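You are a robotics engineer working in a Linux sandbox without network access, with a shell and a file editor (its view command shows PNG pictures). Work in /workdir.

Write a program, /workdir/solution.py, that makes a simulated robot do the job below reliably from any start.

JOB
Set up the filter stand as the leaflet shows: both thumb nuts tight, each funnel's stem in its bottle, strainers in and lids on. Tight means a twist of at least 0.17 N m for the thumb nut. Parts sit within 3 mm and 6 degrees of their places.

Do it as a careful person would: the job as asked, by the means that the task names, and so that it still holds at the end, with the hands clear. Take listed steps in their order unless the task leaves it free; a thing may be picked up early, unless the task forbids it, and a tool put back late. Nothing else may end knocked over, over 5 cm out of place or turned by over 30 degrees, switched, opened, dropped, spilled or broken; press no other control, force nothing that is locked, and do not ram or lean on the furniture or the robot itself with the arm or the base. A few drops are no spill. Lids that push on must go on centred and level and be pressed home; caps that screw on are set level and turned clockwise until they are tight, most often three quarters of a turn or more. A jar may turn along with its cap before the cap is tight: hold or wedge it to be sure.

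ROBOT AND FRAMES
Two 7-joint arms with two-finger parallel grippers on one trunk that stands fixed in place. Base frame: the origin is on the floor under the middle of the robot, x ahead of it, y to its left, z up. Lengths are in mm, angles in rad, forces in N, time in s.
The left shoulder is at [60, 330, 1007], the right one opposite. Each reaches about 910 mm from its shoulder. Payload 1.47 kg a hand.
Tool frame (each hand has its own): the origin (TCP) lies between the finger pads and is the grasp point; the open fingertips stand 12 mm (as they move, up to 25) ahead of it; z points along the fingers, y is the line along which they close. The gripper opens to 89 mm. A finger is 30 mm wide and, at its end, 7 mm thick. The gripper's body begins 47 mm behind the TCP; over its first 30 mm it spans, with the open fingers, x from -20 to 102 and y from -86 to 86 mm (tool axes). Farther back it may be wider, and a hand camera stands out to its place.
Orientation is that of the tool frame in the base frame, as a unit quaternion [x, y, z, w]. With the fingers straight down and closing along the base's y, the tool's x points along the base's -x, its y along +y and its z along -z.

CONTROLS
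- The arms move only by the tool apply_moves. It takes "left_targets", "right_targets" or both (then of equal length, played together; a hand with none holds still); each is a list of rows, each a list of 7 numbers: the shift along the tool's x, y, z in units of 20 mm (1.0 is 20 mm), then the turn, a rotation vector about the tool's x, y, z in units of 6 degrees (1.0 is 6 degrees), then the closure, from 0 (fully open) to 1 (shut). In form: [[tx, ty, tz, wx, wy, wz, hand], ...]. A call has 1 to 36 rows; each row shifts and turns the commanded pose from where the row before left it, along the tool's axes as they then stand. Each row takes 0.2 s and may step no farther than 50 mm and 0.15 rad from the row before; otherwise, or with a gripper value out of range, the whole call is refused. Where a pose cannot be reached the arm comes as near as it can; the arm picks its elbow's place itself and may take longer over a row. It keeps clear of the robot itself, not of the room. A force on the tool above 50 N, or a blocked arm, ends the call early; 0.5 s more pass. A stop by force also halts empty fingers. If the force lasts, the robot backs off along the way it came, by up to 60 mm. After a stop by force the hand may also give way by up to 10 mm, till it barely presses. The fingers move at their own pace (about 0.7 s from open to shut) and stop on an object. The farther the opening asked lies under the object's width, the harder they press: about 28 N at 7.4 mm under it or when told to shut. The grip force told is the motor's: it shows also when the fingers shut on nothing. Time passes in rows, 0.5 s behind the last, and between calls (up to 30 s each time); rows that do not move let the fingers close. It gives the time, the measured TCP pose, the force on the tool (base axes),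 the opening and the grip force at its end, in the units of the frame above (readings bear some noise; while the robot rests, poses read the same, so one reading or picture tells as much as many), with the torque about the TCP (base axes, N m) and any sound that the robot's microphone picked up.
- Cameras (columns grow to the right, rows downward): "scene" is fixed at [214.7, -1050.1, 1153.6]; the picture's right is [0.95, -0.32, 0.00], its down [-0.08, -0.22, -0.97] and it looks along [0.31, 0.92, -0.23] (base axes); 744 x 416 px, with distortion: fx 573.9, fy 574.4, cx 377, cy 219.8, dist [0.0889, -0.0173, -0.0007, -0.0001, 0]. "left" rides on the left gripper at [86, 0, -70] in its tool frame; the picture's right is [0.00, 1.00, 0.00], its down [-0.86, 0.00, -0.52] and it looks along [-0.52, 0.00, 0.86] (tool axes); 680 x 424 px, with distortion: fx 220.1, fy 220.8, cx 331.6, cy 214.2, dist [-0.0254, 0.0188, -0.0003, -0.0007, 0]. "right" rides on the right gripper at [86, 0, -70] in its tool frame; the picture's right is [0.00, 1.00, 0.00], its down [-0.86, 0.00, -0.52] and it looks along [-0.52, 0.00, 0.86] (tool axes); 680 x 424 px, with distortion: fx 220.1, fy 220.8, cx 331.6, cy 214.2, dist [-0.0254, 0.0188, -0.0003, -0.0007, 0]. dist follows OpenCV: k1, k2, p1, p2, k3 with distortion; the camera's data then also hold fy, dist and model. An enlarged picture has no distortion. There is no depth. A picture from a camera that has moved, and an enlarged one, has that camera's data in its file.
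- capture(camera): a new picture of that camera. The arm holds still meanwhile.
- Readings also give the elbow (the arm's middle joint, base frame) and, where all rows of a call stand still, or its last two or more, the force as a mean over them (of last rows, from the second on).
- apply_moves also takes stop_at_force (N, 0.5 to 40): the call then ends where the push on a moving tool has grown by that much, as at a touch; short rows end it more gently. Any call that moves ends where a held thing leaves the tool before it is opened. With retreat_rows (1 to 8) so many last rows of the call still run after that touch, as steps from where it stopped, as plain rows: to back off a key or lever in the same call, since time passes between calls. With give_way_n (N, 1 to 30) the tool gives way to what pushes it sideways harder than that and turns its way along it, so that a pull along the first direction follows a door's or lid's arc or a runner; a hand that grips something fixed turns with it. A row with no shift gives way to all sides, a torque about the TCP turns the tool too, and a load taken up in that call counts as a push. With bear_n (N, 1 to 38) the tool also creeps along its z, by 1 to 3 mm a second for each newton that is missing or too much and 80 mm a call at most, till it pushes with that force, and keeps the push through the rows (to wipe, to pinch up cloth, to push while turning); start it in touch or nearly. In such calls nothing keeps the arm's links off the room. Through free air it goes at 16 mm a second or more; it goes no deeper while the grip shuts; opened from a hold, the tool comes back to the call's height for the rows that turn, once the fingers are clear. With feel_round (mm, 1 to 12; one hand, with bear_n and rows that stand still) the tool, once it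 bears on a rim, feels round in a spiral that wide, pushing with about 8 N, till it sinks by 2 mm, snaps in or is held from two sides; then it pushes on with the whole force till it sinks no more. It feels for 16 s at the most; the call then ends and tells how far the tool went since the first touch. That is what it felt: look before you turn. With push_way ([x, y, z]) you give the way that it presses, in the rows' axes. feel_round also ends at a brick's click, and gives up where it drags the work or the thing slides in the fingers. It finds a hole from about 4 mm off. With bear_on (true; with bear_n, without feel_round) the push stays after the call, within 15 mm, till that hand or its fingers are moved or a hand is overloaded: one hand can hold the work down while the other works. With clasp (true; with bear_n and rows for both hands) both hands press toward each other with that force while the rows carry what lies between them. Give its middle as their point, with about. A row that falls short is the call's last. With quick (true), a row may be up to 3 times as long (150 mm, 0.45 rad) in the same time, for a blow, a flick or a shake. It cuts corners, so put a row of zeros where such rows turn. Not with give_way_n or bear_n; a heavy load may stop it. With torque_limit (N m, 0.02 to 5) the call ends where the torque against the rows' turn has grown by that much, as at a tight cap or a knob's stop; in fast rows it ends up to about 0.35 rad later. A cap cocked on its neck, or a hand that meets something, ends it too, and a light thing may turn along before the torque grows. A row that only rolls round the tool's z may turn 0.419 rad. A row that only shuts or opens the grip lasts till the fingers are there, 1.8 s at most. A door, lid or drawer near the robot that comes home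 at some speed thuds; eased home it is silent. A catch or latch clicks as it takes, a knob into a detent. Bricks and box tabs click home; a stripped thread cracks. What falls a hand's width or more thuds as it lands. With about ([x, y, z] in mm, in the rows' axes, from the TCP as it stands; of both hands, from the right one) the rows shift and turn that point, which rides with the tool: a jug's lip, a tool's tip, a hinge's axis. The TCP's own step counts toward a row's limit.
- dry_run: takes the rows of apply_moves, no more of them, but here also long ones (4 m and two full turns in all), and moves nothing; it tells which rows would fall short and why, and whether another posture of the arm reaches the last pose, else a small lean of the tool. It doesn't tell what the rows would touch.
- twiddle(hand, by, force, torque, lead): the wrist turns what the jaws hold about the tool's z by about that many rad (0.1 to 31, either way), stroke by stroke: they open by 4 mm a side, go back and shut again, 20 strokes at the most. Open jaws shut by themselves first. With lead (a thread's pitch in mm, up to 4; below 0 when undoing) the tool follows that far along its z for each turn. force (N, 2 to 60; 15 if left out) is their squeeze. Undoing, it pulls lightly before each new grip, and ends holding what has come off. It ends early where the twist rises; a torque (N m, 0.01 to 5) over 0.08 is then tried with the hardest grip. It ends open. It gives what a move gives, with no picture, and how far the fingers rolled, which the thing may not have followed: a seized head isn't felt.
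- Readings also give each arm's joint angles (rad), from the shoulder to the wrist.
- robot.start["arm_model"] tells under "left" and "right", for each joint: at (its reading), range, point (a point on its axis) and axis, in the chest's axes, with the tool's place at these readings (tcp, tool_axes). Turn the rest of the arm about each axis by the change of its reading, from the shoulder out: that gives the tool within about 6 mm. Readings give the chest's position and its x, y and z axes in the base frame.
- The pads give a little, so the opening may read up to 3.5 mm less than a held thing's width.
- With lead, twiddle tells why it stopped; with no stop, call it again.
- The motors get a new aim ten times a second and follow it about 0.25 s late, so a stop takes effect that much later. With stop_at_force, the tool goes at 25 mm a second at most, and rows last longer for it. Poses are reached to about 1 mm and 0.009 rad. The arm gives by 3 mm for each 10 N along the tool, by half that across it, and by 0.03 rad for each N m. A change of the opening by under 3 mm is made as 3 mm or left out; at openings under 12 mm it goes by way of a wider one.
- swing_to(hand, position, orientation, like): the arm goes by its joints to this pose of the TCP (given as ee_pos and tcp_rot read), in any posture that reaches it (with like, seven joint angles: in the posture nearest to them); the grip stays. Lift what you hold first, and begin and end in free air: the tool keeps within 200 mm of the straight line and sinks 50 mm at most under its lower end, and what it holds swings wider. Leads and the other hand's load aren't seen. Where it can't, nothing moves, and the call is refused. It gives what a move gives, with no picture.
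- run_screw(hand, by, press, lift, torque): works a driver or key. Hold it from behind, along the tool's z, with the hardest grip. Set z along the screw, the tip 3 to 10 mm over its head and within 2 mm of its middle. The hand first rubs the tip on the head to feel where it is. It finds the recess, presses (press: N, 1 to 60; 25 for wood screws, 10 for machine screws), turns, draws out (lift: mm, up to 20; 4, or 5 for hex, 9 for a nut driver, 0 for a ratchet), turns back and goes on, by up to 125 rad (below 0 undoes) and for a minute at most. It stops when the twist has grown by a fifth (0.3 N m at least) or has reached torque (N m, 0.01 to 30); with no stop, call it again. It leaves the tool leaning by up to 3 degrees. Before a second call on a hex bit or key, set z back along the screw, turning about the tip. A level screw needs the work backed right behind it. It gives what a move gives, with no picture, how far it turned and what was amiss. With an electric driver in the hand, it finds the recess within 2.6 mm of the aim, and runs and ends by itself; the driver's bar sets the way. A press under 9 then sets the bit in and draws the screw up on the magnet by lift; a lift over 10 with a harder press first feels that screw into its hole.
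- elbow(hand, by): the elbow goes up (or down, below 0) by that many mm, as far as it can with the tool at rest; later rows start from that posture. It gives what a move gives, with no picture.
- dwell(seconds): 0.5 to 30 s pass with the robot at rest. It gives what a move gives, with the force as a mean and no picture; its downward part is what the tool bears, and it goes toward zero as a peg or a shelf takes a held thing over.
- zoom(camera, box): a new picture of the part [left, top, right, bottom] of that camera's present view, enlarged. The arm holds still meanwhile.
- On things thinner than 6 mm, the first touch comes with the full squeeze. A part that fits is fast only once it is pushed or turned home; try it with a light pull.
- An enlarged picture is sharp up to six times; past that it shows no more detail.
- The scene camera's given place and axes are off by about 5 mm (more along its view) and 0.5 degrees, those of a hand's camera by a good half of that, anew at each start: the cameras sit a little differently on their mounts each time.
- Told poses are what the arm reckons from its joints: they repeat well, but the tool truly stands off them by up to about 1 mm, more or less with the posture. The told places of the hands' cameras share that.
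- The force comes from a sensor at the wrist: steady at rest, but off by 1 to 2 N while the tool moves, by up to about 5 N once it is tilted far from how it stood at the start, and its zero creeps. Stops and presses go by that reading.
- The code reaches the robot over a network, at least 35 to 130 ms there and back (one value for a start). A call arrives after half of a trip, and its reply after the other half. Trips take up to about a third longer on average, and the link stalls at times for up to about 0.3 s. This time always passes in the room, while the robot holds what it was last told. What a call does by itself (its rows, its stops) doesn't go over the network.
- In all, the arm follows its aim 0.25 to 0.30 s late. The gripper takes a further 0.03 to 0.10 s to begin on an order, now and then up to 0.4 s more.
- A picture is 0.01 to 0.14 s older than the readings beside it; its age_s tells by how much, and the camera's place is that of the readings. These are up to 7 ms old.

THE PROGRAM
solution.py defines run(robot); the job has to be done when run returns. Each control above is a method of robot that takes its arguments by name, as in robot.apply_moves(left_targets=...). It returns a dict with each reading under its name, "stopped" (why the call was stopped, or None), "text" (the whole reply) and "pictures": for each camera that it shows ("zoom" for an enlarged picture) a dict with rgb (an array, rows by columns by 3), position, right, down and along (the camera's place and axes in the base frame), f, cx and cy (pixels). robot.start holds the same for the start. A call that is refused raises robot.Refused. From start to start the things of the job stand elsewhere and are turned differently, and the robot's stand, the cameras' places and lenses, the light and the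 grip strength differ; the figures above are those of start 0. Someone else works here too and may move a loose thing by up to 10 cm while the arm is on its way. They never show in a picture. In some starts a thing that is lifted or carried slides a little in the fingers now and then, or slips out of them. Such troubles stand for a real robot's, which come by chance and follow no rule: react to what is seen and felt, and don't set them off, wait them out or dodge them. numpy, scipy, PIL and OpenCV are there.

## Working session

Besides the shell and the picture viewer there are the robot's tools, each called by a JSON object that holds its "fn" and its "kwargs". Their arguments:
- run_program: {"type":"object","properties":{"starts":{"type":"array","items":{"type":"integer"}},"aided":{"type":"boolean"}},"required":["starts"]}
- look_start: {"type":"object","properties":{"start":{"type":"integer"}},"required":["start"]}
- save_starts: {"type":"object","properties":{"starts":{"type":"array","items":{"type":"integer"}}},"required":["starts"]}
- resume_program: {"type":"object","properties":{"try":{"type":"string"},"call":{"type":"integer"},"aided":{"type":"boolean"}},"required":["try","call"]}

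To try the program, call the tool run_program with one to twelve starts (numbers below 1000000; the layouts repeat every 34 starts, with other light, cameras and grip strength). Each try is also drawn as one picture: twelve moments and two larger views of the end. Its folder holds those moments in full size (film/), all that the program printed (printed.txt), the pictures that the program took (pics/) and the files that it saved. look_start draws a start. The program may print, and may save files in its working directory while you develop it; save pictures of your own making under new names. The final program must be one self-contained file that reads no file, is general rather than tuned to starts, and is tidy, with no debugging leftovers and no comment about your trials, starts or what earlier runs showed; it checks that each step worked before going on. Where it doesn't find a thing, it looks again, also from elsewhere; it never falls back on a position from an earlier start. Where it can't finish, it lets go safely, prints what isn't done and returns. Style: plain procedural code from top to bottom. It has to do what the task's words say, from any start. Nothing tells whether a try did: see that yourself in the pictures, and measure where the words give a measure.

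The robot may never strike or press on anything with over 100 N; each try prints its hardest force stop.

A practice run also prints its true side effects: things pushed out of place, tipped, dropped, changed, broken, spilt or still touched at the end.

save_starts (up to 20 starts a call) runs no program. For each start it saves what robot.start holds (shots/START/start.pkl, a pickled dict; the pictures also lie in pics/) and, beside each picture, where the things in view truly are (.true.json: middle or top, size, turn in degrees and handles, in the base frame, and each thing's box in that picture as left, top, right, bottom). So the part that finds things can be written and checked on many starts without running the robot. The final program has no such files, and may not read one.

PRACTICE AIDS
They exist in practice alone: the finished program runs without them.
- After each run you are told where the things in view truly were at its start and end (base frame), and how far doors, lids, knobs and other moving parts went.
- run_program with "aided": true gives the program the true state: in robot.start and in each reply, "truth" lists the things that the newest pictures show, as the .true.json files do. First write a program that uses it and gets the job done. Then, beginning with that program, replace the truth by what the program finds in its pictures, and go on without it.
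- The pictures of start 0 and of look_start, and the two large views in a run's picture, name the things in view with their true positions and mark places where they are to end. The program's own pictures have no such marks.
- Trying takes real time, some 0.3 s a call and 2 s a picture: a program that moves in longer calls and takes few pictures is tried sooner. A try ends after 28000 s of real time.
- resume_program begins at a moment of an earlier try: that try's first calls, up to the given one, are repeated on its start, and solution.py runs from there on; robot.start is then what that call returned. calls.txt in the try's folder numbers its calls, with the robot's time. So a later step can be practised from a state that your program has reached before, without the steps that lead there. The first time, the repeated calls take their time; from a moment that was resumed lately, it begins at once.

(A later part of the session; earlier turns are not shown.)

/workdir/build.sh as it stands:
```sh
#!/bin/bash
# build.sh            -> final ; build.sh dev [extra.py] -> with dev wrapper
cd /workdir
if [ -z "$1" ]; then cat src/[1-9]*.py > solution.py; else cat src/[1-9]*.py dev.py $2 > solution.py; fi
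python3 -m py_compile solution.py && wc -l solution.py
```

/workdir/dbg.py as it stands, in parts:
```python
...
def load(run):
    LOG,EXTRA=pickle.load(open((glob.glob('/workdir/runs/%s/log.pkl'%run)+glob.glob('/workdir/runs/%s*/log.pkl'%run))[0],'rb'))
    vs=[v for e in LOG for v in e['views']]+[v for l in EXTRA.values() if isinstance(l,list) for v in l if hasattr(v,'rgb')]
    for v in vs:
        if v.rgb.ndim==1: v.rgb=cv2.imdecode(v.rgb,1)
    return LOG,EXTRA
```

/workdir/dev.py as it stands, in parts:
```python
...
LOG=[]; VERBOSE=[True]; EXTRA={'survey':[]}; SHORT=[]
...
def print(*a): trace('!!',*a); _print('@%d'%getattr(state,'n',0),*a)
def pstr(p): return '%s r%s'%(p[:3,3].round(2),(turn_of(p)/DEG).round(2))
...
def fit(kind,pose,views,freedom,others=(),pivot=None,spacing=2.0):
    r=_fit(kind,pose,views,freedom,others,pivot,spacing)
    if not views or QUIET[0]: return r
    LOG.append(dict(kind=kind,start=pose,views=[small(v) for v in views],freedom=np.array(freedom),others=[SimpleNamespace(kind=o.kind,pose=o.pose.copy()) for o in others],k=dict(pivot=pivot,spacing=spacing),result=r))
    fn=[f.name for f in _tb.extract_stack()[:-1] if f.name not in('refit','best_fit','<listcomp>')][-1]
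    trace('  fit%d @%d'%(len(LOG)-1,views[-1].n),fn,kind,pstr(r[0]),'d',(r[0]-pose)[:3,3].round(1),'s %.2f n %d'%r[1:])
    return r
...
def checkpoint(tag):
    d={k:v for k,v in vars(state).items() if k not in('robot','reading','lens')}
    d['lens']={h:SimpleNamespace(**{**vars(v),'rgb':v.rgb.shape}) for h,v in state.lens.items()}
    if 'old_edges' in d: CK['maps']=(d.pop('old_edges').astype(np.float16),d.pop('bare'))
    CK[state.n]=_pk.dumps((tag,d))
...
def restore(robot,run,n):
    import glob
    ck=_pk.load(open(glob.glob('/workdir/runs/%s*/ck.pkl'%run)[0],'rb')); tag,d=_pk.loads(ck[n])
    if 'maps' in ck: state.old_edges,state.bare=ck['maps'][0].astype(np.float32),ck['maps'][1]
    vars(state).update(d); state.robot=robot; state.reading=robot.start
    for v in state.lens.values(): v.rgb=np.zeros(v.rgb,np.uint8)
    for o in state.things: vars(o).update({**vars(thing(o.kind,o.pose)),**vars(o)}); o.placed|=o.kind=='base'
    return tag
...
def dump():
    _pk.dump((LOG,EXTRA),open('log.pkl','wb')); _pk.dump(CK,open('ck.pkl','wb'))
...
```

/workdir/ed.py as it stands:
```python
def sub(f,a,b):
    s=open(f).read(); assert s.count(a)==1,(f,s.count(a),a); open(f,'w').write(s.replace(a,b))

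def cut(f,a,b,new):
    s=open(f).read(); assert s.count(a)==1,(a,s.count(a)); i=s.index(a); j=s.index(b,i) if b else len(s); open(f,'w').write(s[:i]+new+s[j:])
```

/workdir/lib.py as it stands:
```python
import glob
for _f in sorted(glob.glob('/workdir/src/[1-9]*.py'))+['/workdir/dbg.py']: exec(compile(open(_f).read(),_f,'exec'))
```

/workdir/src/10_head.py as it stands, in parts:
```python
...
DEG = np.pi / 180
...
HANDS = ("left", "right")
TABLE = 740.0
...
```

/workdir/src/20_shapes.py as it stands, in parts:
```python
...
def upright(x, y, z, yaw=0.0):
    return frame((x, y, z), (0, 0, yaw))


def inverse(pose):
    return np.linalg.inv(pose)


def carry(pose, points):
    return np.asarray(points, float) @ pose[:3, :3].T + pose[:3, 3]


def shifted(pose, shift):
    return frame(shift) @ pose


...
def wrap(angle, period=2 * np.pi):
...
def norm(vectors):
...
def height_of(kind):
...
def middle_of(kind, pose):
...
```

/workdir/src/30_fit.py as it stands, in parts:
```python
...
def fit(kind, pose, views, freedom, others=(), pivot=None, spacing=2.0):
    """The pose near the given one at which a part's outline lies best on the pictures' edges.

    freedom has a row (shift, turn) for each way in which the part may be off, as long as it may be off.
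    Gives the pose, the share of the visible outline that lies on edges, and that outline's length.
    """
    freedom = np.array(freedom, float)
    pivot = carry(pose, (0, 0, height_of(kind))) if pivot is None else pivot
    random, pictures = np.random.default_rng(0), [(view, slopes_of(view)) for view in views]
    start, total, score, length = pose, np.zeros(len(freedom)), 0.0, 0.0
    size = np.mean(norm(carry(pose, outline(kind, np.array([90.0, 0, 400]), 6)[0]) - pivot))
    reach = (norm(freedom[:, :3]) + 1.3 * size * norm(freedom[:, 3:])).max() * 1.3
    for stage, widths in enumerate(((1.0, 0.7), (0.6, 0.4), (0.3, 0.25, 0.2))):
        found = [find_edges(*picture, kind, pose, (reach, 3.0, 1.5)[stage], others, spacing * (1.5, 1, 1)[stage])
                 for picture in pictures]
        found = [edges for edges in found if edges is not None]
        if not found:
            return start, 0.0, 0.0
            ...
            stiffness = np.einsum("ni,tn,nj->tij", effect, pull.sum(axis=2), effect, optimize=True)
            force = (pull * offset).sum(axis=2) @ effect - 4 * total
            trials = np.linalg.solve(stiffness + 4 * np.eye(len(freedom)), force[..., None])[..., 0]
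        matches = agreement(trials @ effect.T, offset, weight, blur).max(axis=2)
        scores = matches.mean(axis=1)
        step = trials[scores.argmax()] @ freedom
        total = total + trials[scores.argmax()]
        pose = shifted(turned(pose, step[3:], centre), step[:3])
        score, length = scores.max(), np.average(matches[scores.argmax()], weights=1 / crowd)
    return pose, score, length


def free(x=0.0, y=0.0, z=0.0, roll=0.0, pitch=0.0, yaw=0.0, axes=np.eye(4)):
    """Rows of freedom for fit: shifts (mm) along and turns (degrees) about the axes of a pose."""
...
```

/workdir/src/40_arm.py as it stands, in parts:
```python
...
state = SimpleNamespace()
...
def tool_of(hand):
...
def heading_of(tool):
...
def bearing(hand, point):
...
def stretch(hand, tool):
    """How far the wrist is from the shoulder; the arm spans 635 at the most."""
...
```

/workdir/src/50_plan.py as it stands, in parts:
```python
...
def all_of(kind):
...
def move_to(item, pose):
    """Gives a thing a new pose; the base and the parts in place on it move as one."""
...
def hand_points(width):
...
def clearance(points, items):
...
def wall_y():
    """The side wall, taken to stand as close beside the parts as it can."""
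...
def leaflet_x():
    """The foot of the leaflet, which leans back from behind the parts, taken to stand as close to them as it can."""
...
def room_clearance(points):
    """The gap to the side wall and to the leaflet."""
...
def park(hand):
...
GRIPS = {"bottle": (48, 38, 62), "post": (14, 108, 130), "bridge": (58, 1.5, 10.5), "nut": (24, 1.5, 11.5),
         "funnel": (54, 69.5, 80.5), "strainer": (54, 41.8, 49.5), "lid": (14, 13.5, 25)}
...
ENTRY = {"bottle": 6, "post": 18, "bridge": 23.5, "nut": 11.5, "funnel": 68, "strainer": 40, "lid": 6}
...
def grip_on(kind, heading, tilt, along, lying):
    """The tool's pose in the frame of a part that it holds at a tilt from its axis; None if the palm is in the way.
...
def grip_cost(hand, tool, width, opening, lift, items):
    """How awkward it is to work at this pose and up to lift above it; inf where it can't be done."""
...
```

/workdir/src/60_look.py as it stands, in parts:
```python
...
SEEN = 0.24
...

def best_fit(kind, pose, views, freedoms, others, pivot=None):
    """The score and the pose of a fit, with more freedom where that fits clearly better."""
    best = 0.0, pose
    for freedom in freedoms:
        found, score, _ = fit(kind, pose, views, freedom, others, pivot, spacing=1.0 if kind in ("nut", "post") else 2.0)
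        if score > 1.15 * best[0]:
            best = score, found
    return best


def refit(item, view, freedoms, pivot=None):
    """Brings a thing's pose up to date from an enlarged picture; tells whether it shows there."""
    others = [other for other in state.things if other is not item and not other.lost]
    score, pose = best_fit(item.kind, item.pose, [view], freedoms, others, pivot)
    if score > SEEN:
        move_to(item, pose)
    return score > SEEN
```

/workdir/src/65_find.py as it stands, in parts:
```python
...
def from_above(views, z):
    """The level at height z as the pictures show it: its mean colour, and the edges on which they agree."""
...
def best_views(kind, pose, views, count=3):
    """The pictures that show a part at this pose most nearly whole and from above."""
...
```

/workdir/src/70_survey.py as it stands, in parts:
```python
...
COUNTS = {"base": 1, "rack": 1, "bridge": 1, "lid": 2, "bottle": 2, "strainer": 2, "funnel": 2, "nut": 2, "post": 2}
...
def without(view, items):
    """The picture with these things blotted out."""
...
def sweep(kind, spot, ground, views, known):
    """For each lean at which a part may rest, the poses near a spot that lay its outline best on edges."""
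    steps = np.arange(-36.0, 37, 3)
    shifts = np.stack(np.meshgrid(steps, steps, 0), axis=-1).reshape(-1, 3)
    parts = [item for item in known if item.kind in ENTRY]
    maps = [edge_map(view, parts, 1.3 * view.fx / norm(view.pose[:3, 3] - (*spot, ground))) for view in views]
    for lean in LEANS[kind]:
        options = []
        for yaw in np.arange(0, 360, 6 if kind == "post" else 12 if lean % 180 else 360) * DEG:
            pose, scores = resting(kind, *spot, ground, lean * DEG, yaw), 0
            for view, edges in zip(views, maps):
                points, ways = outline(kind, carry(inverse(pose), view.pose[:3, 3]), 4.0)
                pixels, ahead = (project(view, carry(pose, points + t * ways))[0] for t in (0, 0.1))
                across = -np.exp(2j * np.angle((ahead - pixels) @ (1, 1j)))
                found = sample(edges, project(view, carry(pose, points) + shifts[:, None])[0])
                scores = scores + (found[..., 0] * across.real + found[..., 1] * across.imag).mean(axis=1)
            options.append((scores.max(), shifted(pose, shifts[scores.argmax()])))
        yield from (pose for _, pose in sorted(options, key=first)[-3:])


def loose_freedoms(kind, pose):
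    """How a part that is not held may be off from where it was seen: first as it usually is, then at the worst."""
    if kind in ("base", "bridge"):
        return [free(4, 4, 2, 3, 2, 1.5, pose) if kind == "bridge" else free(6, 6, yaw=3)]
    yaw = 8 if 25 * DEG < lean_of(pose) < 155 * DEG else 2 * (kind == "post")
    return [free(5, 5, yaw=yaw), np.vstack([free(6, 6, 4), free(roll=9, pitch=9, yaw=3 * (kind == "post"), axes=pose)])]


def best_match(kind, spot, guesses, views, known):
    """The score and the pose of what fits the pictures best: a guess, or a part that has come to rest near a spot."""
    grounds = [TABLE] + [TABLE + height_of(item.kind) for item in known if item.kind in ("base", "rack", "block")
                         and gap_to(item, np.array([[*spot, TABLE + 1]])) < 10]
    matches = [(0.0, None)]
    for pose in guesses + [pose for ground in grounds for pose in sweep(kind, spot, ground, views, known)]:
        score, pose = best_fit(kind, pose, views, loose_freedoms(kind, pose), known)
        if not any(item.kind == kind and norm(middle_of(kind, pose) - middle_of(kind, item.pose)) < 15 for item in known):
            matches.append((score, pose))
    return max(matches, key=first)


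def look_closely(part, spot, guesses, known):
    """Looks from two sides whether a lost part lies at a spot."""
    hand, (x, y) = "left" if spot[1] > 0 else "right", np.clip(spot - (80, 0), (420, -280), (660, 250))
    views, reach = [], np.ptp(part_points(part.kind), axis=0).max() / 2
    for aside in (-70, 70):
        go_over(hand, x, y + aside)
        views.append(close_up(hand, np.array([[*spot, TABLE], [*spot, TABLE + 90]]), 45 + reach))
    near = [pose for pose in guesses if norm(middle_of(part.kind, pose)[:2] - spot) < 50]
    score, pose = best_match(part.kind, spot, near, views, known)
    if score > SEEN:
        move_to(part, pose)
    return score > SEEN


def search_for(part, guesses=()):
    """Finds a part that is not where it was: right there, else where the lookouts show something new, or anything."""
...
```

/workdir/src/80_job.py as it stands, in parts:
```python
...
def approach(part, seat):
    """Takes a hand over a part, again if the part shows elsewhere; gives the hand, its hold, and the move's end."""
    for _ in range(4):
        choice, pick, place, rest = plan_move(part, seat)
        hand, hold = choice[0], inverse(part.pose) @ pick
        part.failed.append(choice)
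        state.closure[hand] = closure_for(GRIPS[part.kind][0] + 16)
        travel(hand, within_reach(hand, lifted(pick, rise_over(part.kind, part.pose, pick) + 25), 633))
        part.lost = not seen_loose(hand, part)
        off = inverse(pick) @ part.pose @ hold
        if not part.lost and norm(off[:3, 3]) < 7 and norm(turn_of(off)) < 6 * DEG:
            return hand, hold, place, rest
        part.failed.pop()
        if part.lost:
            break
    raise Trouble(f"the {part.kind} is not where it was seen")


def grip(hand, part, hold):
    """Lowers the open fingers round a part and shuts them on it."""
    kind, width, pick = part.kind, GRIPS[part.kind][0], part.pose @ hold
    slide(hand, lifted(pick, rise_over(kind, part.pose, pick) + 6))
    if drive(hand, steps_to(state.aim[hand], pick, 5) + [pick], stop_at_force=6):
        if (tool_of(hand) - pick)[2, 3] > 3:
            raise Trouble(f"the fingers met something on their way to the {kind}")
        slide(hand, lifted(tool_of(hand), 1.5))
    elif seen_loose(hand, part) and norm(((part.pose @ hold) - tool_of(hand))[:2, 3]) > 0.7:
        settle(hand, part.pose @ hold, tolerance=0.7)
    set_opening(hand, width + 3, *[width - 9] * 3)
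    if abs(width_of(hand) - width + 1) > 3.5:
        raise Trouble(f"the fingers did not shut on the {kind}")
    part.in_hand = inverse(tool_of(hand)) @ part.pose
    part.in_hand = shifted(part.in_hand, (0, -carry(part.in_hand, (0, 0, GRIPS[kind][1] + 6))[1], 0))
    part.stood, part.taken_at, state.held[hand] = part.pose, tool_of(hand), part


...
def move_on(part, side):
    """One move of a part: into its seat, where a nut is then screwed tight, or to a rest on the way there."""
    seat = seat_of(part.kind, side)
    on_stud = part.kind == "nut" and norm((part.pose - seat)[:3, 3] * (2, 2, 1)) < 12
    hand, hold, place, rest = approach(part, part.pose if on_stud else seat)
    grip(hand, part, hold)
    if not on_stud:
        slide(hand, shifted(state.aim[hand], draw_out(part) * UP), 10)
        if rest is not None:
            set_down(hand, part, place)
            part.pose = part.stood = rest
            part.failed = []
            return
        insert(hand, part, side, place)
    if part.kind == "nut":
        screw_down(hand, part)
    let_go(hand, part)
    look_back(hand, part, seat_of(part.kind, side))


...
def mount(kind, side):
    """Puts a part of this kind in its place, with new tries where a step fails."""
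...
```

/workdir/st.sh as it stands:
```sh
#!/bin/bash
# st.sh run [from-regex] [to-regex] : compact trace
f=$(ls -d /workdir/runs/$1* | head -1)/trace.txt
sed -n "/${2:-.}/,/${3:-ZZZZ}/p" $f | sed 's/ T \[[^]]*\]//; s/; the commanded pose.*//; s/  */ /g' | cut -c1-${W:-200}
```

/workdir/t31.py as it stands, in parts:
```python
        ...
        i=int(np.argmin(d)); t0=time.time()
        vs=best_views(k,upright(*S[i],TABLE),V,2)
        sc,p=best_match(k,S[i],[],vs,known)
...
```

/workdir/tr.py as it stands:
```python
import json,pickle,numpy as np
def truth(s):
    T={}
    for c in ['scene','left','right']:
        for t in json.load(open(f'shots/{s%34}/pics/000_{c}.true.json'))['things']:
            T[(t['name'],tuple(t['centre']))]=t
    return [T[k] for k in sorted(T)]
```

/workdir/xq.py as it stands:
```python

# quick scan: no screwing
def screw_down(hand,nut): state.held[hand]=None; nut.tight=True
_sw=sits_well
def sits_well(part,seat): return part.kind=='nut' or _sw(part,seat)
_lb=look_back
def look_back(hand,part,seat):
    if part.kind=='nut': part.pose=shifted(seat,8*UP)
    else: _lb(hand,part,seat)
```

```bash
cd /workdir && python3 - <<'EOF'
from ed import *
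f='src/30_fit.py'
sub(f,'''    Gives the pose, the share of the visible outline that lies on edges, and that outline's length.
''','''    Gives the pose, the share of the visible outline that lies on edges, and a warier share,
    in which lines that crowd count once and a short outline counts for little.
''')
sub(f,'start, total, score, length = pose,','start, total, score, wary = pose,')
sub(f,'''        score, length = scores.max(), np.average(matches[scores.argmax()], weights=1 / crowd)
    return pose, score, length''','''        score, wary = scores.max(), (matches[scores.argmax()] / crowd).sum() / ((1 / crowd).sum() + 12)
    return pose, score, wary''')
f='src/60_look.py'
cut(f,'def best_fit',None,'''def refit(item, view, freedoms, pivot=None):
    """Brings a thing's pose up to date, with more freedom where that fits clearly better; tells whether it shows."""
    others = [other for other in state.things if other is not item and not other.lost]
    needed, best = SEEN, None
    for freedom in freedoms:
        pose, score, _ = fit(item.kind, item.pose, [view], freedom, others, pivot,
                             spacing=1.0 if item.kind in ("nut", "post") else 2.0)
        best = pose if score > needed else best
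        needed = max(1.15 * score, SEEN + 0.08)
    if best is not None:
        move_to(item, best)
    return best is not None
''')
f='src/70_survey.py'
sub(f,'''    steps = np.arange(-36.0, 37, 3)
''','''    steps = np.arange(-1, 1, 3 / (30 + height_of(kind) / 4)) * (30 + height_of(kind) / 4)
''')
sub(f,'''    steps = np.arange(-1, 1, 3 / (30 + height_of(kind) / 4)) * (30 + height_of(kind) / 4)
''','''    steps = np.arange(-30 - height_of(kind) / 4, 30 + height_of(kind) / 4, 3)
''')
cut(f,'    matches = [(0.0, None)]','def look_closely','''    trials = [(pose, freedom) for pose in guesses for freedom in loose_freedoms(kind, pose)]
    trials += [(pose, loose_freedoms(kind, pose)[0]) for z in grounds for pose in sweep(kind, spot, z, views, known)]
    twins = [middle_of(kind, item.pose) for item in known if item.kind == kind]
    fits = [fit(kind, pose, views, freedom, known, middle_of(kind, pose)) for pose, freedom in trials]
    return max([(score, pose) for pose, _, score in fits
                if all(norm(middle_of(kind, pose) - twin) > 15 for twin in twins)], key=first, default=(0.0, None))


''')
sub(f,'''np.vstack([free(6, 6, 4), free(roll=9, pitch=9, yaw=3 * (kind == "post"), axes=pose)])]''','''np.vstack([free(9, 9, 4), free(roll=9, pitch=9, yaw=4 * (kind == "post"), axes=pose)])]''')
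f='src/80_job.py'
sub(f,'''        part.failed.append(choice)
        state.closure''','''        part.failed.append(choice)
        part.stood = part.pose
        state.closure''')
sub(f,'''    part.stood, part.taken_at, state.held[hand] = part.pose, tool_of(hand), part
''','''    part.lost, part.taken_at, state.held[hand] = False, tool_of(hand), part
''')
sub(f,'''    """Lowers the open fingers round a part and shuts them on it."""
    kind, width, pick = part.kind, GRIPS[part.kind][0], part.pose @ hold
''','''    """Lowers the open fingers round a part and shuts them on it; until then it counts as lost."""
    kind, width, pick, part.lost = part.kind, GRIPS[part.kind][0], part.pose @ hold, True
''')
sub(f,'''            part.pose = part.stood = rest
            part.failed = []
''','''            part.pose, part.failed = rest, []
''')
sub('dev.py',"'s %.2f n %d'%r[1:]","'s %.2f w %.2f'%r[1:]")
s=open('t31.py').read()
s=s.replace("vs=best_views(k,upright(*S[i],TABLE),V,2)","vs=best_views(k,upright(*S[i],TABLE),V,6); vs=vs[:1]+[v for v in vs if norm((v.pose-vs[0].pose)[:3,3])>20][:1]")
open('t31.py','w').write(s)
EOF
./build.sh; python3 lint.py; python3 t31.py 022_start29 022_start28 022_start23 022_start30 021_start24 021_start25 021_start27 2>&1 | tail -50
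```

```text
1585 solution.py
== 022_start29 [('post', [673, -7, 747], 90), ('bottle', [582, -188, 786], 50), ('funnel', [386, 523, 781], 180), ('funnel', [463, 193, 756], 70), ('strainer', [627, 415, 755], 58), ('lid', [493, 269, 755], 138)]
   post [673  -7 747] 90 spots 26 rank 3 d 14 -> 0.26 (array([673.,  -7., 747.]), 90) 6s
   bottle [ 582 -188  786] 50 spots 15 rank 0 d 27 -> 0.18 (array([ 580., -171.,  764.]), 90) 1s
   funnel [386 523 781] 180 spots 22 rank 3 d 28 -> 0.20 (array([387., 522., 781.]), 180) 1s
   funnel [463 193 756] 70 spots 22 rank 0 d 37 -> 0.25 (array([463., 192., 757.]), 70) 2s
   strainer [627 415 755] 58 spots 17 rank 5 d 13 -> 0.21 (array([628., 412., 757.]), 58) 2s
   lid [493 269 755] 138 spots 15 rank 0 d 15 -> 0.21 (array([491., 265., 753.]), 0) 0s
== 022_start28 [('funnel', [736, 183, 756], 70), ('strainer', [696, 601, 765], 180), ('post', [677, -69, 747], 90), ('bottle', [492, -101, 763], 90), ('funnel', [842, 401, 781], 180), ('strainer', [451, 464, 765], 180), ('lid', [532, 282, 754], 0)]
   funnel [736 183 756] 70 spots 23 rank 8 d 19 -> 0.30 (array([733., 185., 757.]), 71) 2s
   strainer [696 601 765] 180 spots 10 rank 1 d 19 -> 0.24 (array([693., 604., 766.]), 180) 2s
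   post [677 -69 747] 90 spots 28 rank 7 d 63 -> 0.45 (array([672., -66., 747.]), 90) 5s
   bottle [ 492 -101  763] 90 spots 10 rank 0 d 25 -> 0.25 (array([487., -99., 764.]), 90) 1s
   funnel [842 401 781] 180 spots 23 rank 3 d 25 -> 0.31 (array([839., 404., 781.]), 180) 1s
   strainer [451 464 765] 180 spots 10 rank 0 d 17 -> 0.22 (array([447., 468., 766.]), 180) 1s
   lid [532 282 754] 0 spots 10 rank 0 d 16 -> 0.46 (array([529., 285., 753.]), 0) 0s
== 022_start23 [('post', [665, -170, 747], 90), ('bottle', [366, -247, 764], 90), ('funnel', [578, 306, 835], 71), ('strainer', [369, 431, 765], 180), ('funnel', [768, 234, 756], 71), ('strainer', [723, 213, 759], 69)]
   post [ 665 -170  747] 90 spots 22 rank 4 d 41 -> 0.37 (array([ 664., -169.,  747.]), 90) 6s
   bottle [ 366 -247  764] 90 spots 12 rank 1 d 28 -> 0.46 (array([ 366., -244.,  764.]), 90) 1s
   funnel [578 306 835] 71 spots 20 rank 7 d 75 -> 0.09 (array([557., 318., 757.]), 70) 2s
   strainer [369 431 765] 180 spots 13 rank 1 d 15 -> 0.29 (array([369., 434., 766.]), 180) 1s
   funnel [768 234 756] 71 spots 20 rank 1 d 26 -> 0.34 (array([767., 237., 757.]), 71) 2s
   strainer [723 213 759] 69 spots 13 rank 0 d 24 -> 0.26 (array([723., 216., 760.]), 69) 2s
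== 022_start30 [('post', [686, -255, 773], 90), ('funnel', [658, 417, 756], 70), ('strainer', [646, 284, 829], 92), ('bottle', [692, -121, 764], 90), ('funnel', [720, 74, 756], 71), ('strainer', [739, 306, 755], 58), ('lid', [488, 239, 755], 4)]
   post [ 686 -255  773] 90 spots 32 rank 4 d 58 -> 0.33 (array([ 687., -257.,  747.]), 90) 6s
   funnel [658 417 756] 70 spots 25 rank 0 d 36 -> 0.32 (array([658., 415., 757.]), 70) 2s
   strainer [646 284 829] 92 spots 15 rank 5 d 131 -> 0.27 (array([734., 255., 760.]), 69) 2s
   bottle [ 692 -121  764] 90 spots 18 rank 5 d 29 -> 0.36 (array([ 695., -122.,  764.]), 90) 1s
   funnel [720  74 756] 71 spots 25 rank 1 d 9 -> 0.22 (array([725.,  72., 757.]), 70) 2s
   strainer [739 306 755] 58 spots 15 rank 5 d 36 -> 0.27 (array([734., 255., 760.]), 69) 2s
   lid [488 239 755] 4 spots 15 rank 0 d 12 -> 0.41 (array([488., 238., 753.]), 0) 0s
== 021_start24 [('funnel', [551, 549, 757], 71), ('strainer', [728, 362, 765], 180), ('funnel', [705, 511, 756], 70)]
   funnel [551 549 757] 71 spots 25 rank 0 d 25 -> 0.31 (array([550., 551., 757.]), 70) 2s
   strainer [728 362 765] 180 spots 17 rank 1 d 143 -> 0.20 (array([694., 524., 760.]), 69) 2s
   funnel [705 511 756] 70 spots 25 rank 1 d 9 -> 0.28 (array([704., 511., 757.]), 70) 2s
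== 021_start25 [('funnel', [751, 36, 756], 70)]
   funnel [751  36 756] 70 spots 19 rank 0 d 15 -> 0.29 (array([753.,  40., 757.]), 70) 2s
== 021_start27 [('lid', [385, 147, 754], 0)]
   lid [385 147 754] 0 spots 7 rank 0 d 14 -> 0.46 (array([387., 149., 753.]), 0) 0s
```

```bash
cd /workdir && tail -2 runs/021_start25/calls.txt | cut -c1-200; cat > x4.py <<'EOF'

# resume from a drop dataset run: search what moved, then do the job (with xq.py: no screwing)
DATA={'021_start24':326,'021_start25':234,'021_start26':229,'021_start27':215,'022_start28':204,'022_start29':157,'022_start30':168,'022_start23':177}
def run(robot):
    try:
        def near(r):
            tag,d=_pk.loads(_pk.load(open('/workdir/runs/%s/ck.pkl'%r,'rb'))[DATA[r]]); return norm(d['chest']-robot.start['chest position'])+sum(norm(d['aim'][h][:3,3]-robot.start[h+'_ee_pos']) for h in HANDS)+sum(norm(np.array(d['model']['left']['at'])-robot.start['arm_model']['left']['at']) for _ in 'x' if 'arm_model' in robot.start)*0+abs(float(open('/workdir/runs/%s/calls.txt'%r).read().strip().split('\n')[-1].split('t=')[1].split()[0].strip('s,:'))-robot.start['time'])
        r=min(DATA,key=near); restore(robot,r,DATA[r]); _print('from',r)
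        _,EX=_pk.load(open('/workdir/runs/%s/log.pkl'%r,'rb')); B=EX['survey'][:16]
        for a,b in zip(EX['lost'],B): b.pose=b.told@inverse(a.told)@a.pose; b.rgb=cv2.imdecode(b.rgb,1)
        colour,edges=from_above(B,TABLE); before=EX.get('before',EX['dropped'])
        areas,_=ndimage.label((abs(edges) < 0.3) & (colour != 0).any(axis=2) & (colour.min(axis=2) > -0.6)); state.bare=areas==np.bincount(areas[areas>0]).argmax()
        state.old_edges=np.max([abs(from_above([without(view, before)], TABLE + 10)[1]) for view in B], axis=0)
        T=[(NAMES[t['name']],np.array(t['centre']),t['tilt']) for t in EX['truth'] if t['name'] in NAMES]; del EX,B
        _print([(k,c.astype(int).tolist(),t) for k,c,t in T if t>3])
        for o in state.things: o.failed=[]
        if r.startswith('022') or r=='021_start24':
            for o in state.things: o.lost=o.kind in ENTRY and not any(k==o.kind and t<20 and norm(c[:2]-o.pose[:2,3])<12 for k,c,t in T)
            for o in list(state.things):
                if o.lost:
                    try: search_for(o)
                    except Trouble as t: print(t); o.pose=shifted(o.pose,(0,0,-900))
        checkpoint(('job',))
        far = 1 if all_of("base")[0].pose[0, 0] > 0 else -1
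        for kind in ("bottle", "post", "bridge", "nut", "funnel", "strainer", "lid"):
            for order in (1, -1)[:COUNTS[kind]]:
                try: mount(kind,order*far)
                except Trouble as t: print('FAILED',t); return
        park(state.busy); print('done')
    finally: dump()
EOF
head -3 runs/021_start25/calls.txt | cut -c1-200
```

```text
233 318.4 s zoom
234 318.6 s zoom
1 1.2 s apply_moves
2 2.6 s swing_to
3 3.8 s swing_to
```

```bash
cd /workdir && python3 - <<'EOF'
from ed import *
cut('x4.py','        def near(r):','        r=min(DATA','''        def near(r):
            tag,d=_pk.loads(_pk.load(open('/workdir/runs/%s/ck.pkl'%r,'rb'))[DATA[r]]); return abs(float(open('/workdir/runs/%s/calls.txt'%r).read().strip().split('\\n')[-1].split()[1])-robot.start['time'])
''')
EOF
for r in runs/021_* runs/022_*; do tail -1 $r/calls.txt; done; ./build.sh dev "xq.py x4.py"
```

```text
326 413.9 s zoom
234 318.6 s zoom
229 296.2 s zoom
215 284.3 s zoom
177 265.0 s zoom
204 269.6 s zoom
157 210.2 s zoom
168 237.2 s zoom
70 95.6 s apply_moves
1709 solution.py
```

{"fn": "resume_program", "kwargs": {"try": "021_start25", "call": 234}}

```text
start 25: the program ran to its end; ended at 672 s after 237 calls; force stops 0; side effects: none; picture: runs/023_start25/film.png
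truly, at the start (base frame, mm): filter stand base middle [647.0, -42.0, 752.0], turned -94.0 degrees; funnel bridge middle [494.0, -68.0, 756.0], turned -101.0 degrees; square post middle [722.0, -227.0, 831.0], turned -110.0 degrees; catch bottle middle [495.0, -371.0, 786.0], turned -37.0 degrees; plastic funnel middle [651.0, 224.0, 791.0], turned -87.0 degrees; cone strainer middle [783.0, 125.0, 765.0], turned -15.0 degrees; strainer lid middle [476.0, 240.0, 754.0], turned -100.0 degrees; square post middle [702.0, -283.0, 831.0], turned -110.0 degrees; catch bottle middle [782.0, -105.0, 786.0], turned 139.0 degrees; plastic funnel middle [760.0, 43.0, 781.0], turned -16.0 degrees; cone strainer middle [463.0, 123.0, 765.0], turned -142.0 degrees; strainer lid middle [468.0, 347.0, 754.0], turned -134.0 degrees; thumb nut middle [678.0, -211.0, 772.0], turned -110.0 degrees; thumb nut middle [657.0, -267.0, 772.0], turned -110.0 degrees; tube connector middle [507.0, -491.0, 746.0], turned 180.0 degrees; tube connector middle [470.0, -513.0, 746.0], turned 180.0 degrees
truly, at the end (base frame, mm): filter stand base middle [647.0, -42.0, 752.0], turned -94.0 degrees; funnel bridge middle [647.0, -41.0, 899.0], turned -94.0 degrees; square post middle [654.0, 46.0, 831.0], turned -94.0 degrees; catch bottle middle [645.0, -77.0, 804.0], turned 19.0 degrees; plastic funnel middle [651.0, 223.0, 791.0], turned -92.0 degrees; cone strainer middle [786.0, 127.0, 765.0], turned -15.0 degrees; strainer lid middle [476.0, 240.0, 754.0], turned -100.0 degrees; square post middle [641.0, -130.0, 831.0], turned -4.0 degrees; catch bottle middle [651.0, -5.0, 804.0], turned 161.0 degrees; plastic funnel middle [751.0, 36.0, 756.0], turned -18.0 degrees; cone strainer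 middle [464.0, 124.0, 765.0], turned -146.0 degrees; strainer lid middle [467.0, 348.0, 754.0], turned -135.0 degrees; thumb nut middle [654.0, 46.0, 919.0], turned -36.0 degrees; thumb nut middle [641.0, -130.0, 919.0], turned -88.0 degrees; tube connector middle [470.0, -513.0, 746.0], turned 180.0 degrees; tube connector middle [507.0, -491.0, 746.0], turned 180.0 degrees
from 021_start25
[('funnel', [751, 36, 756], 70)]
@258 With a bottle: the bottle is not where it was seen.
@274 found bottle [ 581. -385.  786.] lean 0
@363 With a bridge: the place for the bridge is not seen.
@375 found base [649. -37. 752.] lean 0
@445 With a funnel: the funnel is not where it was seen.
@453 found funnel [756.  38. 757.] lean 70
@453 With a funnel: no grip reaches the funnel and its place.
@455 With a funnel: no grip reaches the funnel and its place.
@457 With a funnel: no grip reaches the funnel and its place.
@459 With a funnel: no grip reaches the funnel and its place.
@461 With a funnel: no grip reaches the funnel and its place.
@463 With a funnel: no grip reaches the funnel and its place.
@465 With a funnel: no grip reaches the funnel and its place.
@467 With a funnel: no grip reaches the funnel and its place.
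@469 With a funnel: no grip reaches the funnel and its place.
@471 FAILED a funnel could not be put in its place
```

```bash
cd /workdir; W=220 ./st.sh 023 "===== bridge" "===== nut" | grep -v "^ #" ; W=220 ./st.sh 023 "===== funnel" | grep -v "^ #" | head -20; grep -n "match\|search" runs/023*/trace.txt; cat sf.py
```

```text
===== bridge 1 @348 real 580 cpu 12 rss 250
 grip right tilt 0 along 0 head 79 86 from [493.46 -66.93 750.29] r[ 0. 0.43 -101.41] rest None 1.1s
 fit48 @352 seen_loose bridge [491.14 -65.51 750.24] r[ 0.13 0.43 -102.83] d [-2.3 1.4 -0. ] s 0.54 w 0.54
 fit49 @355 seen_loose bridge [491.62 -65.71 750.28] r[ -0.09 0.6 -102.86] d [ 0.5 -0.2 0. ] s 0.51 w 0.50
 fit50 @362 look_in_hand bridge [674.83 -52.97 941.05] r[ -0.19 -0.15 -94.34] d [-0.4 0.3 -0. ] s 0.46 w 0.44
 fit51 @362 look_in_hand bridge [674.83 -52.97 941.05] r[ -0.19 -0.15 -94.34] d [-0.4 0.3 -0. ] s 0.46 w 0.44
 inhand [ 0.3 -0.43 0.03] [-0. -0.11 0.42]
 fit52 @363 look_at_seat post [653.05 47.57 746. ] r[ -0. -0. -94.52] d [0. 0. 0.] s 0.00 w 0.00
 fit53 @363 look_at_seat post [653.05 47.57 746. ] r[ -0. -0. -94.52] d [0. 0. 0.] s 0.00 w 0.00
!! With a bridge: the place for the bridge is not seen.
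== search @371 base [646.49 -39.55 740. ] r[ 0. 0. 85.63]
 match54 @375 base [646. -40.] s 0.39 (array([649., -37., 752.]), 0) 1s
!! found base [649. -37. 752.] lean 0
 grip right tilt 8 along 0 head 77 86 from [491.68 -64.17 750.55] r[ -0.19 0.39 -103.03] rest None 0.9s
 fit55 @377 seen_loose bridge [491.31 -64.24 750.37] r[ 0.16 0.43 -102.9 ] d [-0.4 -0.1 -0.2] s 0.53 w 0.53
 fit56 @380 seen_loose bridge [491.36 -64.2 750.34] r[ -0.08 0.49 -102.94] d [ 0. 0. -0.] s 0.50 w 0.50
 fit57 @387 look_in_hand bridge [690.45 -46.08 941.5 ] r[ -0.61 -0.55 -94.36] d [-0.8 0.2 0.2] s 0.46 w 0.46
 fit58 @387 look_in_hand bridge [690.45 -46.08 941.5 ] r[ -0.6 -0.56 -94.36] d [-0.8 0.2 0.2] s 0.46 w 0.46
 inhand [ 0.18 -0.79 -0.14] [-0.11 -0.02 0.12]
 fit59 @388 look_at_seat post [653.01 48.11 746. ] r[ -0. -0. -94.54] d [-2.5 -1.8 0. ] s 0.34 w 0.12
 fit60 @388 look_at_seat post [653. 48.11 746. ] r[ -0. -0. -94.54] d [-2.5 -1.8 0. ] s 0.34 w 0.12
 depth [0.59 0.49 1.1 ]
 fit61 @398 look_back bridge [646.68 -39.88 892.5 ] r[ -0. -0. -94.4] d [-0.2 -0.4 0. ] s 0.37 w 0.35
 fit62 @398 look_back bridge [646.64 -39.68 893.28] r[ -0.28 0.38 -94.42] d [-0.3 -0.2 0.8] s 0.42 w 0.40
===== nut 1 @398 real 684 cpu 18 rss 250
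===== funnel 1 @435 real 753 cpu 20 rss 250
 grip left tilt 16 along 0 head 0 -79 from [761.08 44.3 740. ] r[0. 0. 0.] rest None 0.6s
 fit79 @445 seen_loose funnel [764.51 38.44 740. ] r[0. 0. 0.] d [ 3.4 -5.9 0. ] s 0.10 w 0.08
 fit80 @445 seen_loose funnel [760.09 30.17 746.06] r[-15.18 6.24 -0.6 ] d [ -1. -14.1 6.1] s 0.11 w 0.08
!! With a funnel: the funnel is not where it was seen.
== search @447 funnel [761.08 44.3 740. ] r[0. 0. 0.]
 match81 @453 funnel [761. 44.] s 0.31 (array([756., 38., 757.]), 70) 3s
!! found funnel [756. 38. 757.] lean 70
!! With a funnel: no grip reaches the funnel and its place.
!! With a funnel: no grip reaches the funnel and its place.
!! With a funnel: no grip reaches the funnel and its place.
!! With a funnel: no grip reaches the funnel and its place.
!! With a funnel: no grip reaches the funnel and its place.
!! With a funnel: no grip reaches the funnel and its place.
!! With a funnel: no grip reaches the funnel and its place.
!! With a funnel: no grip reaches the funnel and its place.
!! With a funnel: no grip reaches the funnel and its place.
!! FAILED a funnel could not be put in its place
40:== search @260 bottle [ 497.2  -367.63  740.  ] r[0. 0. 0.]
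43:  match12 @264 bottle [ 497. -368.] s 0.10 (array([ 454., -332.,  764.]), 90) 1s
50:  match15 @274 bottle [ 581. -385.] s 0.51 (array([ 581., -385.,  786.]), 0) 1s
182:== search @371 base [646.49 -39.55 740.  ] r[ 0.    0.   85.63]
185:  match54 @375 base [646. -40.] s 0.39 (array([649., -37., 752.]), 0) 1s
285:== search @447 funnel [761.08  44.3  740.  ] r[0. 0. 0.]
290:  match81 @453 funnel [761.  44.] s 0.31 (array([756.,  38., 757.]), 70) 3s
# sf.py run cols scale idx...  (idx 'r12' = raw)
from lib import *
import sys
LOG,_=load(sys.argv[1]); ims=[]
for a in sys.argv[4:]:
    e=LOG[int(a.lstrip('r'))]
    ims.append(draw(e['views'][-1],[] if a[0]=='r' else [(e['kind'],e['result'][0],e['others'])],float(sys.argv[3]),'%s %s %.2f'%(a,e['kind'],e['result'][1])))
sheet(ims,int(sys.argv[2]))
```

```bash
cd /workdir && python3 sf.py 023 3 0.8 50 52 59 57 81 54; W=250 ./st.sh 023 "===== bridge" "look_at_seat" | tail -8
```

```text
 #358 499s travel r 8 [491.2, -66.2, 944.0] F [0.7, 0.2, -1.4] w 58.1 24.3 Ey -283 J [ 0.5 0.1 0. 1.9 0. 1.1 -0.8] 
 #359 500s swing r 0 [598.2, -47.0, 968.0] F [0.3, 0.3, -1.0] w 58.1 24.2 Ey -248 J [ 0.5 0.5 0. 1.4 -0. 1.3 -0.9] 
 #360 502s swing r 0 [676.1, -53.7, 965.1] F [0.5, 0.5, -0.8] w 58.1 24.6 Ey -228 J [ 0.4 0.8 0. 0.8 -0. 1.5 -1.1] 
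 #361 503s travel r 2 [675.2, -53.3, 964.0] F [0.3, 0.3, -1.0] w 58.1 24.2 Ey -229 J [ 0.4 0.8 0. 0.9 -0. 1.5 -1.1] 
 fit50 @362 look_in_hand bridge [674.83 -52.97 941.05] r[ -0.19 -0.15 -94.34] d [-0.4 0.3 -0. ] s 0.46 w 0.44
 fit51 @362 look_in_hand bridge [674.83 -52.97 941.05] r[ -0.19 -0.15 -94.34] d [-0.4 0.3 -0. ] s 0.46 w 0.44
 inhand [ 0.3 -0.43 0.03] [-0. -0.11 0.42]
 fit52 @363 look_at_seat post [653.05 47.57 746. ] r[ -0. -0. -94.52] d [0. 0. 0.] s 0.00 w 0.00
```

View /workdir/v/a.png

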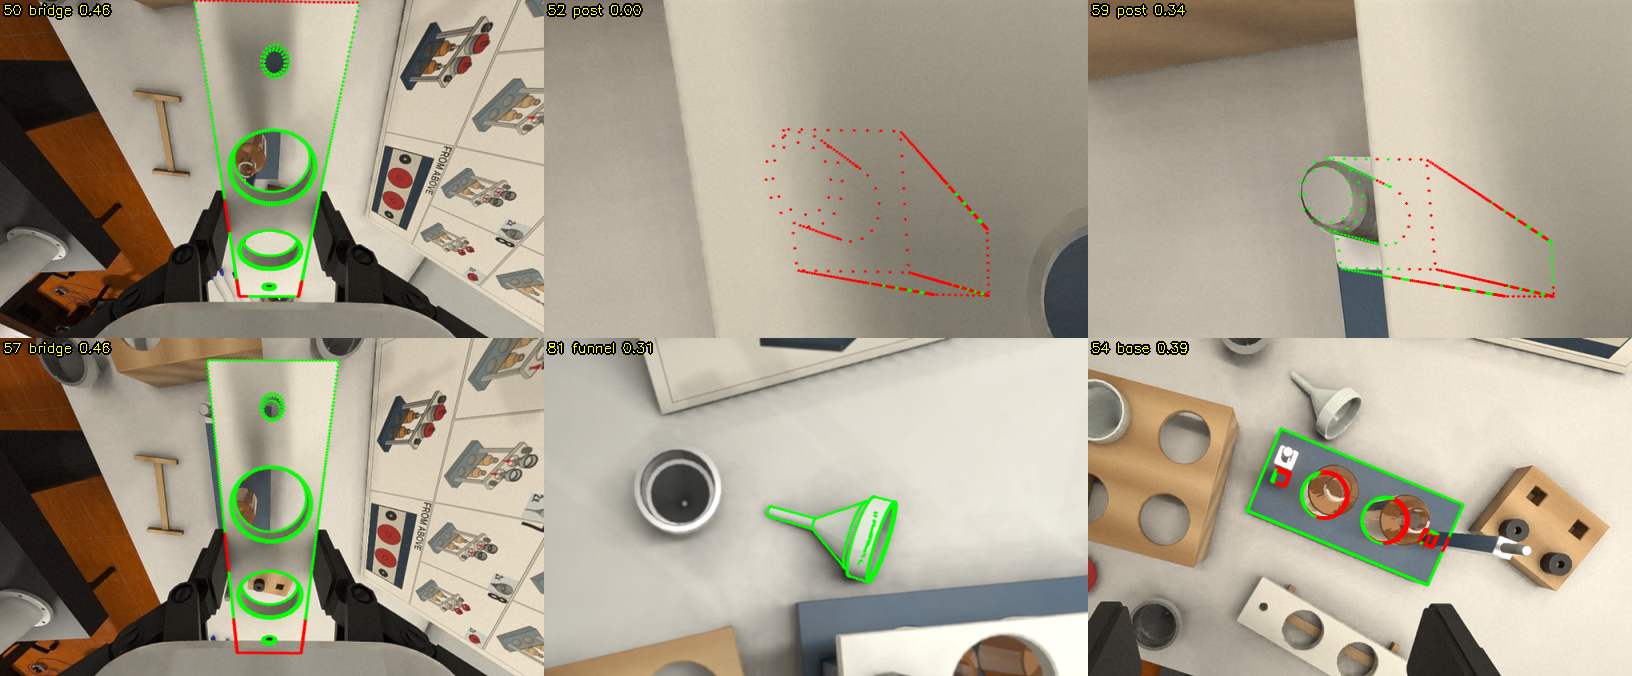

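```bash
cd /workdir && cat > t33.py <<'EOF'
exec(open('t30.py').read().split("if __name__")[0])
def load_ck(run,n):
    ck=pickle.load(open(glob.glob('runs/%s*/ck.pkl'%run)[0],'rb')); tag,d=pickle.loads(ck[n]); vars(state).update(d)
    state.old_edges,state.bare=ck['maps'][0].astype(np.float32),ck['maps'][1]; return tag
if __name__=='__main__':
  load_ck('023',447); LOG,_=load('023'); part=min(all_of('funnel'),key=lambda p:norm(p.pose[:2,3]-(756,38))); part.pose=LOG[81]['result'][0]; print(pstr(part.pose),part.pose[:3,2],leaflet_x(),wall_y())
  items=[i for i in state.things if i is not part]
  for hand in HANDS:
    for tilt in np.arange(-176,180,8):
        out=[]
        for h in np.arange(0,360,15):
            hold=grip_on('funnel',h*DEG,tilt*DEG,0,True)
            if hold is None: continue
            tool=part.pose@hold
            if tool[2,2]>-0.5 or abs(tool[2,1])>0.6: continue
            c=grip_cost(hand,tool,54,70,18,items); pts=carry(tool,hand_points(70))
            out.append('h%d s%.2f r%d roll%d room%d z%d gap%d c%.1f'%(h,tool[2,1],stretch(hand,tool),wrap(heading_of(tool)-bearing(hand,tool[:3,3]))/DEG,room_clearance(pts),pts[:,2].min()-TABLE,clearance(pts,items),c))
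        out=[o for o in out if int(o.split()[2][1:])<640]
        if out and tilt%16==0: print(hand[0],tilt,' | '.join(out))
EOF
python3 t33.py
```

```text
[775.04  71.54 743.3 ] r[  71.6    42.17 -101.32] [-0.45715852 -0.82436586  0.33380686] 833.1847750094852 485.0
l -112 h210 s0.47 r603 roll95 room21 z-12 gap-13 cinf
l -96 h195 s0.24 r629 roll90 room40 z2 gap-5 cinf | h210 s0.47 r575 roll95 room54 z-6 gap-13 cinf
l -80 h195 s0.24 r615 roll91 room66 z12 gap-6 cinf | h210 s0.47 r562 roll97 room72 z2 gap-16 cinf
l -64 h195 s0.24 r617 roll92 room67 z10 gap-21 cinf | h210 s0.47 r570 roll98 room73 z2 gap-17 cinf
l -48 h195 s0.24 r629 roll92 room70 z7 gap-19 cinf | h210 s0.47 r589 roll98 room77 z0 gap-21 cinf
l -32 h210 s0.47 r623 roll98 room73 z-3 gap-23 cinf
l 32 h30 s-0.47 r623 roll-81 room73 z-3 gap-23 cinf
l 48 h15 s-0.24 r629 roll-87 room70 z7 gap-19 cinf | h30 s-0.47 r589 roll-81 room77 z0 gap-21 cinf
l 64 h15 s-0.24 r617 roll-87 room67 z10 gap-21 cinf | h30 s-0.47 r570 roll-81 room73 z2 gap-17 cinf
l 80 h15 s-0.24 r615 roll-88 room66 z12 gap-6 cinf | h30 s-0.47 r562 roll-82 room72 z2 gap-16 cinf
l 96 h15 s-0.24 r629 roll-89 room51 z2 gap-2 cinf | h30 s-0.47 r575 roll-84 room58 z-6 gap-13 cinf
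l 112 h30 s-0.47 r603 roll-84 room53 z-12 gap-13 cinf
r -64 h195 s0.24 r616 roll40 room67 z10 gap-21 cinf | h210 s0.47 r586 roll45 room73 z2 gap-17 cinf
r -48 h165 s-0.24 r627 roll30 room59 z7 gap-5 cinf | h180 s-0.00 r599 roll35 room66 z17 gap-21 cinf | h195 s0.24 r572 roll40 room70 z7 gap-19 cinf | h210 s0.47 r548 roll45 room77 z0 gap-21 cinf
r -32 h150 s-0.47 r599 roll24 room58 z-3 gap-5 cinf | h165 s-0.24 r581 roll30 room64 z4 gap-18 cinf | h180 s-0.00 r562 roll35 room67 z14 gap-21 cinf | h195 s0.24 r545 roll40 room70 z4 gap-22 cinf | h210 s0.47 r530 roll46 room73 z-3 gap-23 cinf
r -16 h150 s-0.47 r560 roll24 room63 z-4 gap-14 cinf | h165 s-0.24 r552 roll30 room64 z3 gap-22 cinf | h180 s-0.00 r543 roll35 room66 z13 gap-22 cinf | h195 s0.24 r535 roll40 room66 z3 gap-21 cinf | h210 s0.47 r529 roll46 room69 z-4 gap-19 cinf
r 16 h0 s0.00 r543 roll-144 room66 z-16 gap-22 cinf | h15 s-0.24 r535 roll-139 room66 z-19 gap-21 cinf | h30 s-0.47 r529 roll-133 room69 z-17 gap-19 cinf | h330 s0.47 r560 roll-155 room63 z-17 gap-23 cinf | h345 s0.24 r552 roll-149 room64 z-19 gap-22 cinf
r 32 h0 s0.00 r562 roll-144 room67 z14 gap-21 cinf | h15 s-0.24 r545 roll-139 room70 z4 gap-22 cinf | h30 s-0.47 r530 roll-133 room73 z-3 gap-23 cinf | h330 s0.47 r599 roll-155 room58 z-3 gap-22 cinf | h345 s0.24 r581 roll-149 room64 z4 gap-18 cinf
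r 48 h0 s0.00 r599 roll-144 room66 z17 gap-21 cinf | h15 s-0.24 r572 roll-139 room70 z7 gap-19 cinf | h30 s-0.47 r548 roll-134 room77 z0 gap-21 cinf | h345 s0.24 r627 roll-149 room59 z7 gap-8 cinf
r 64 h15 s-0.24 r616 roll-139 room67 z10 gap-21 cinf | h30 s-0.47 r586 roll-134 room73 z2 gap-17 cinf
```

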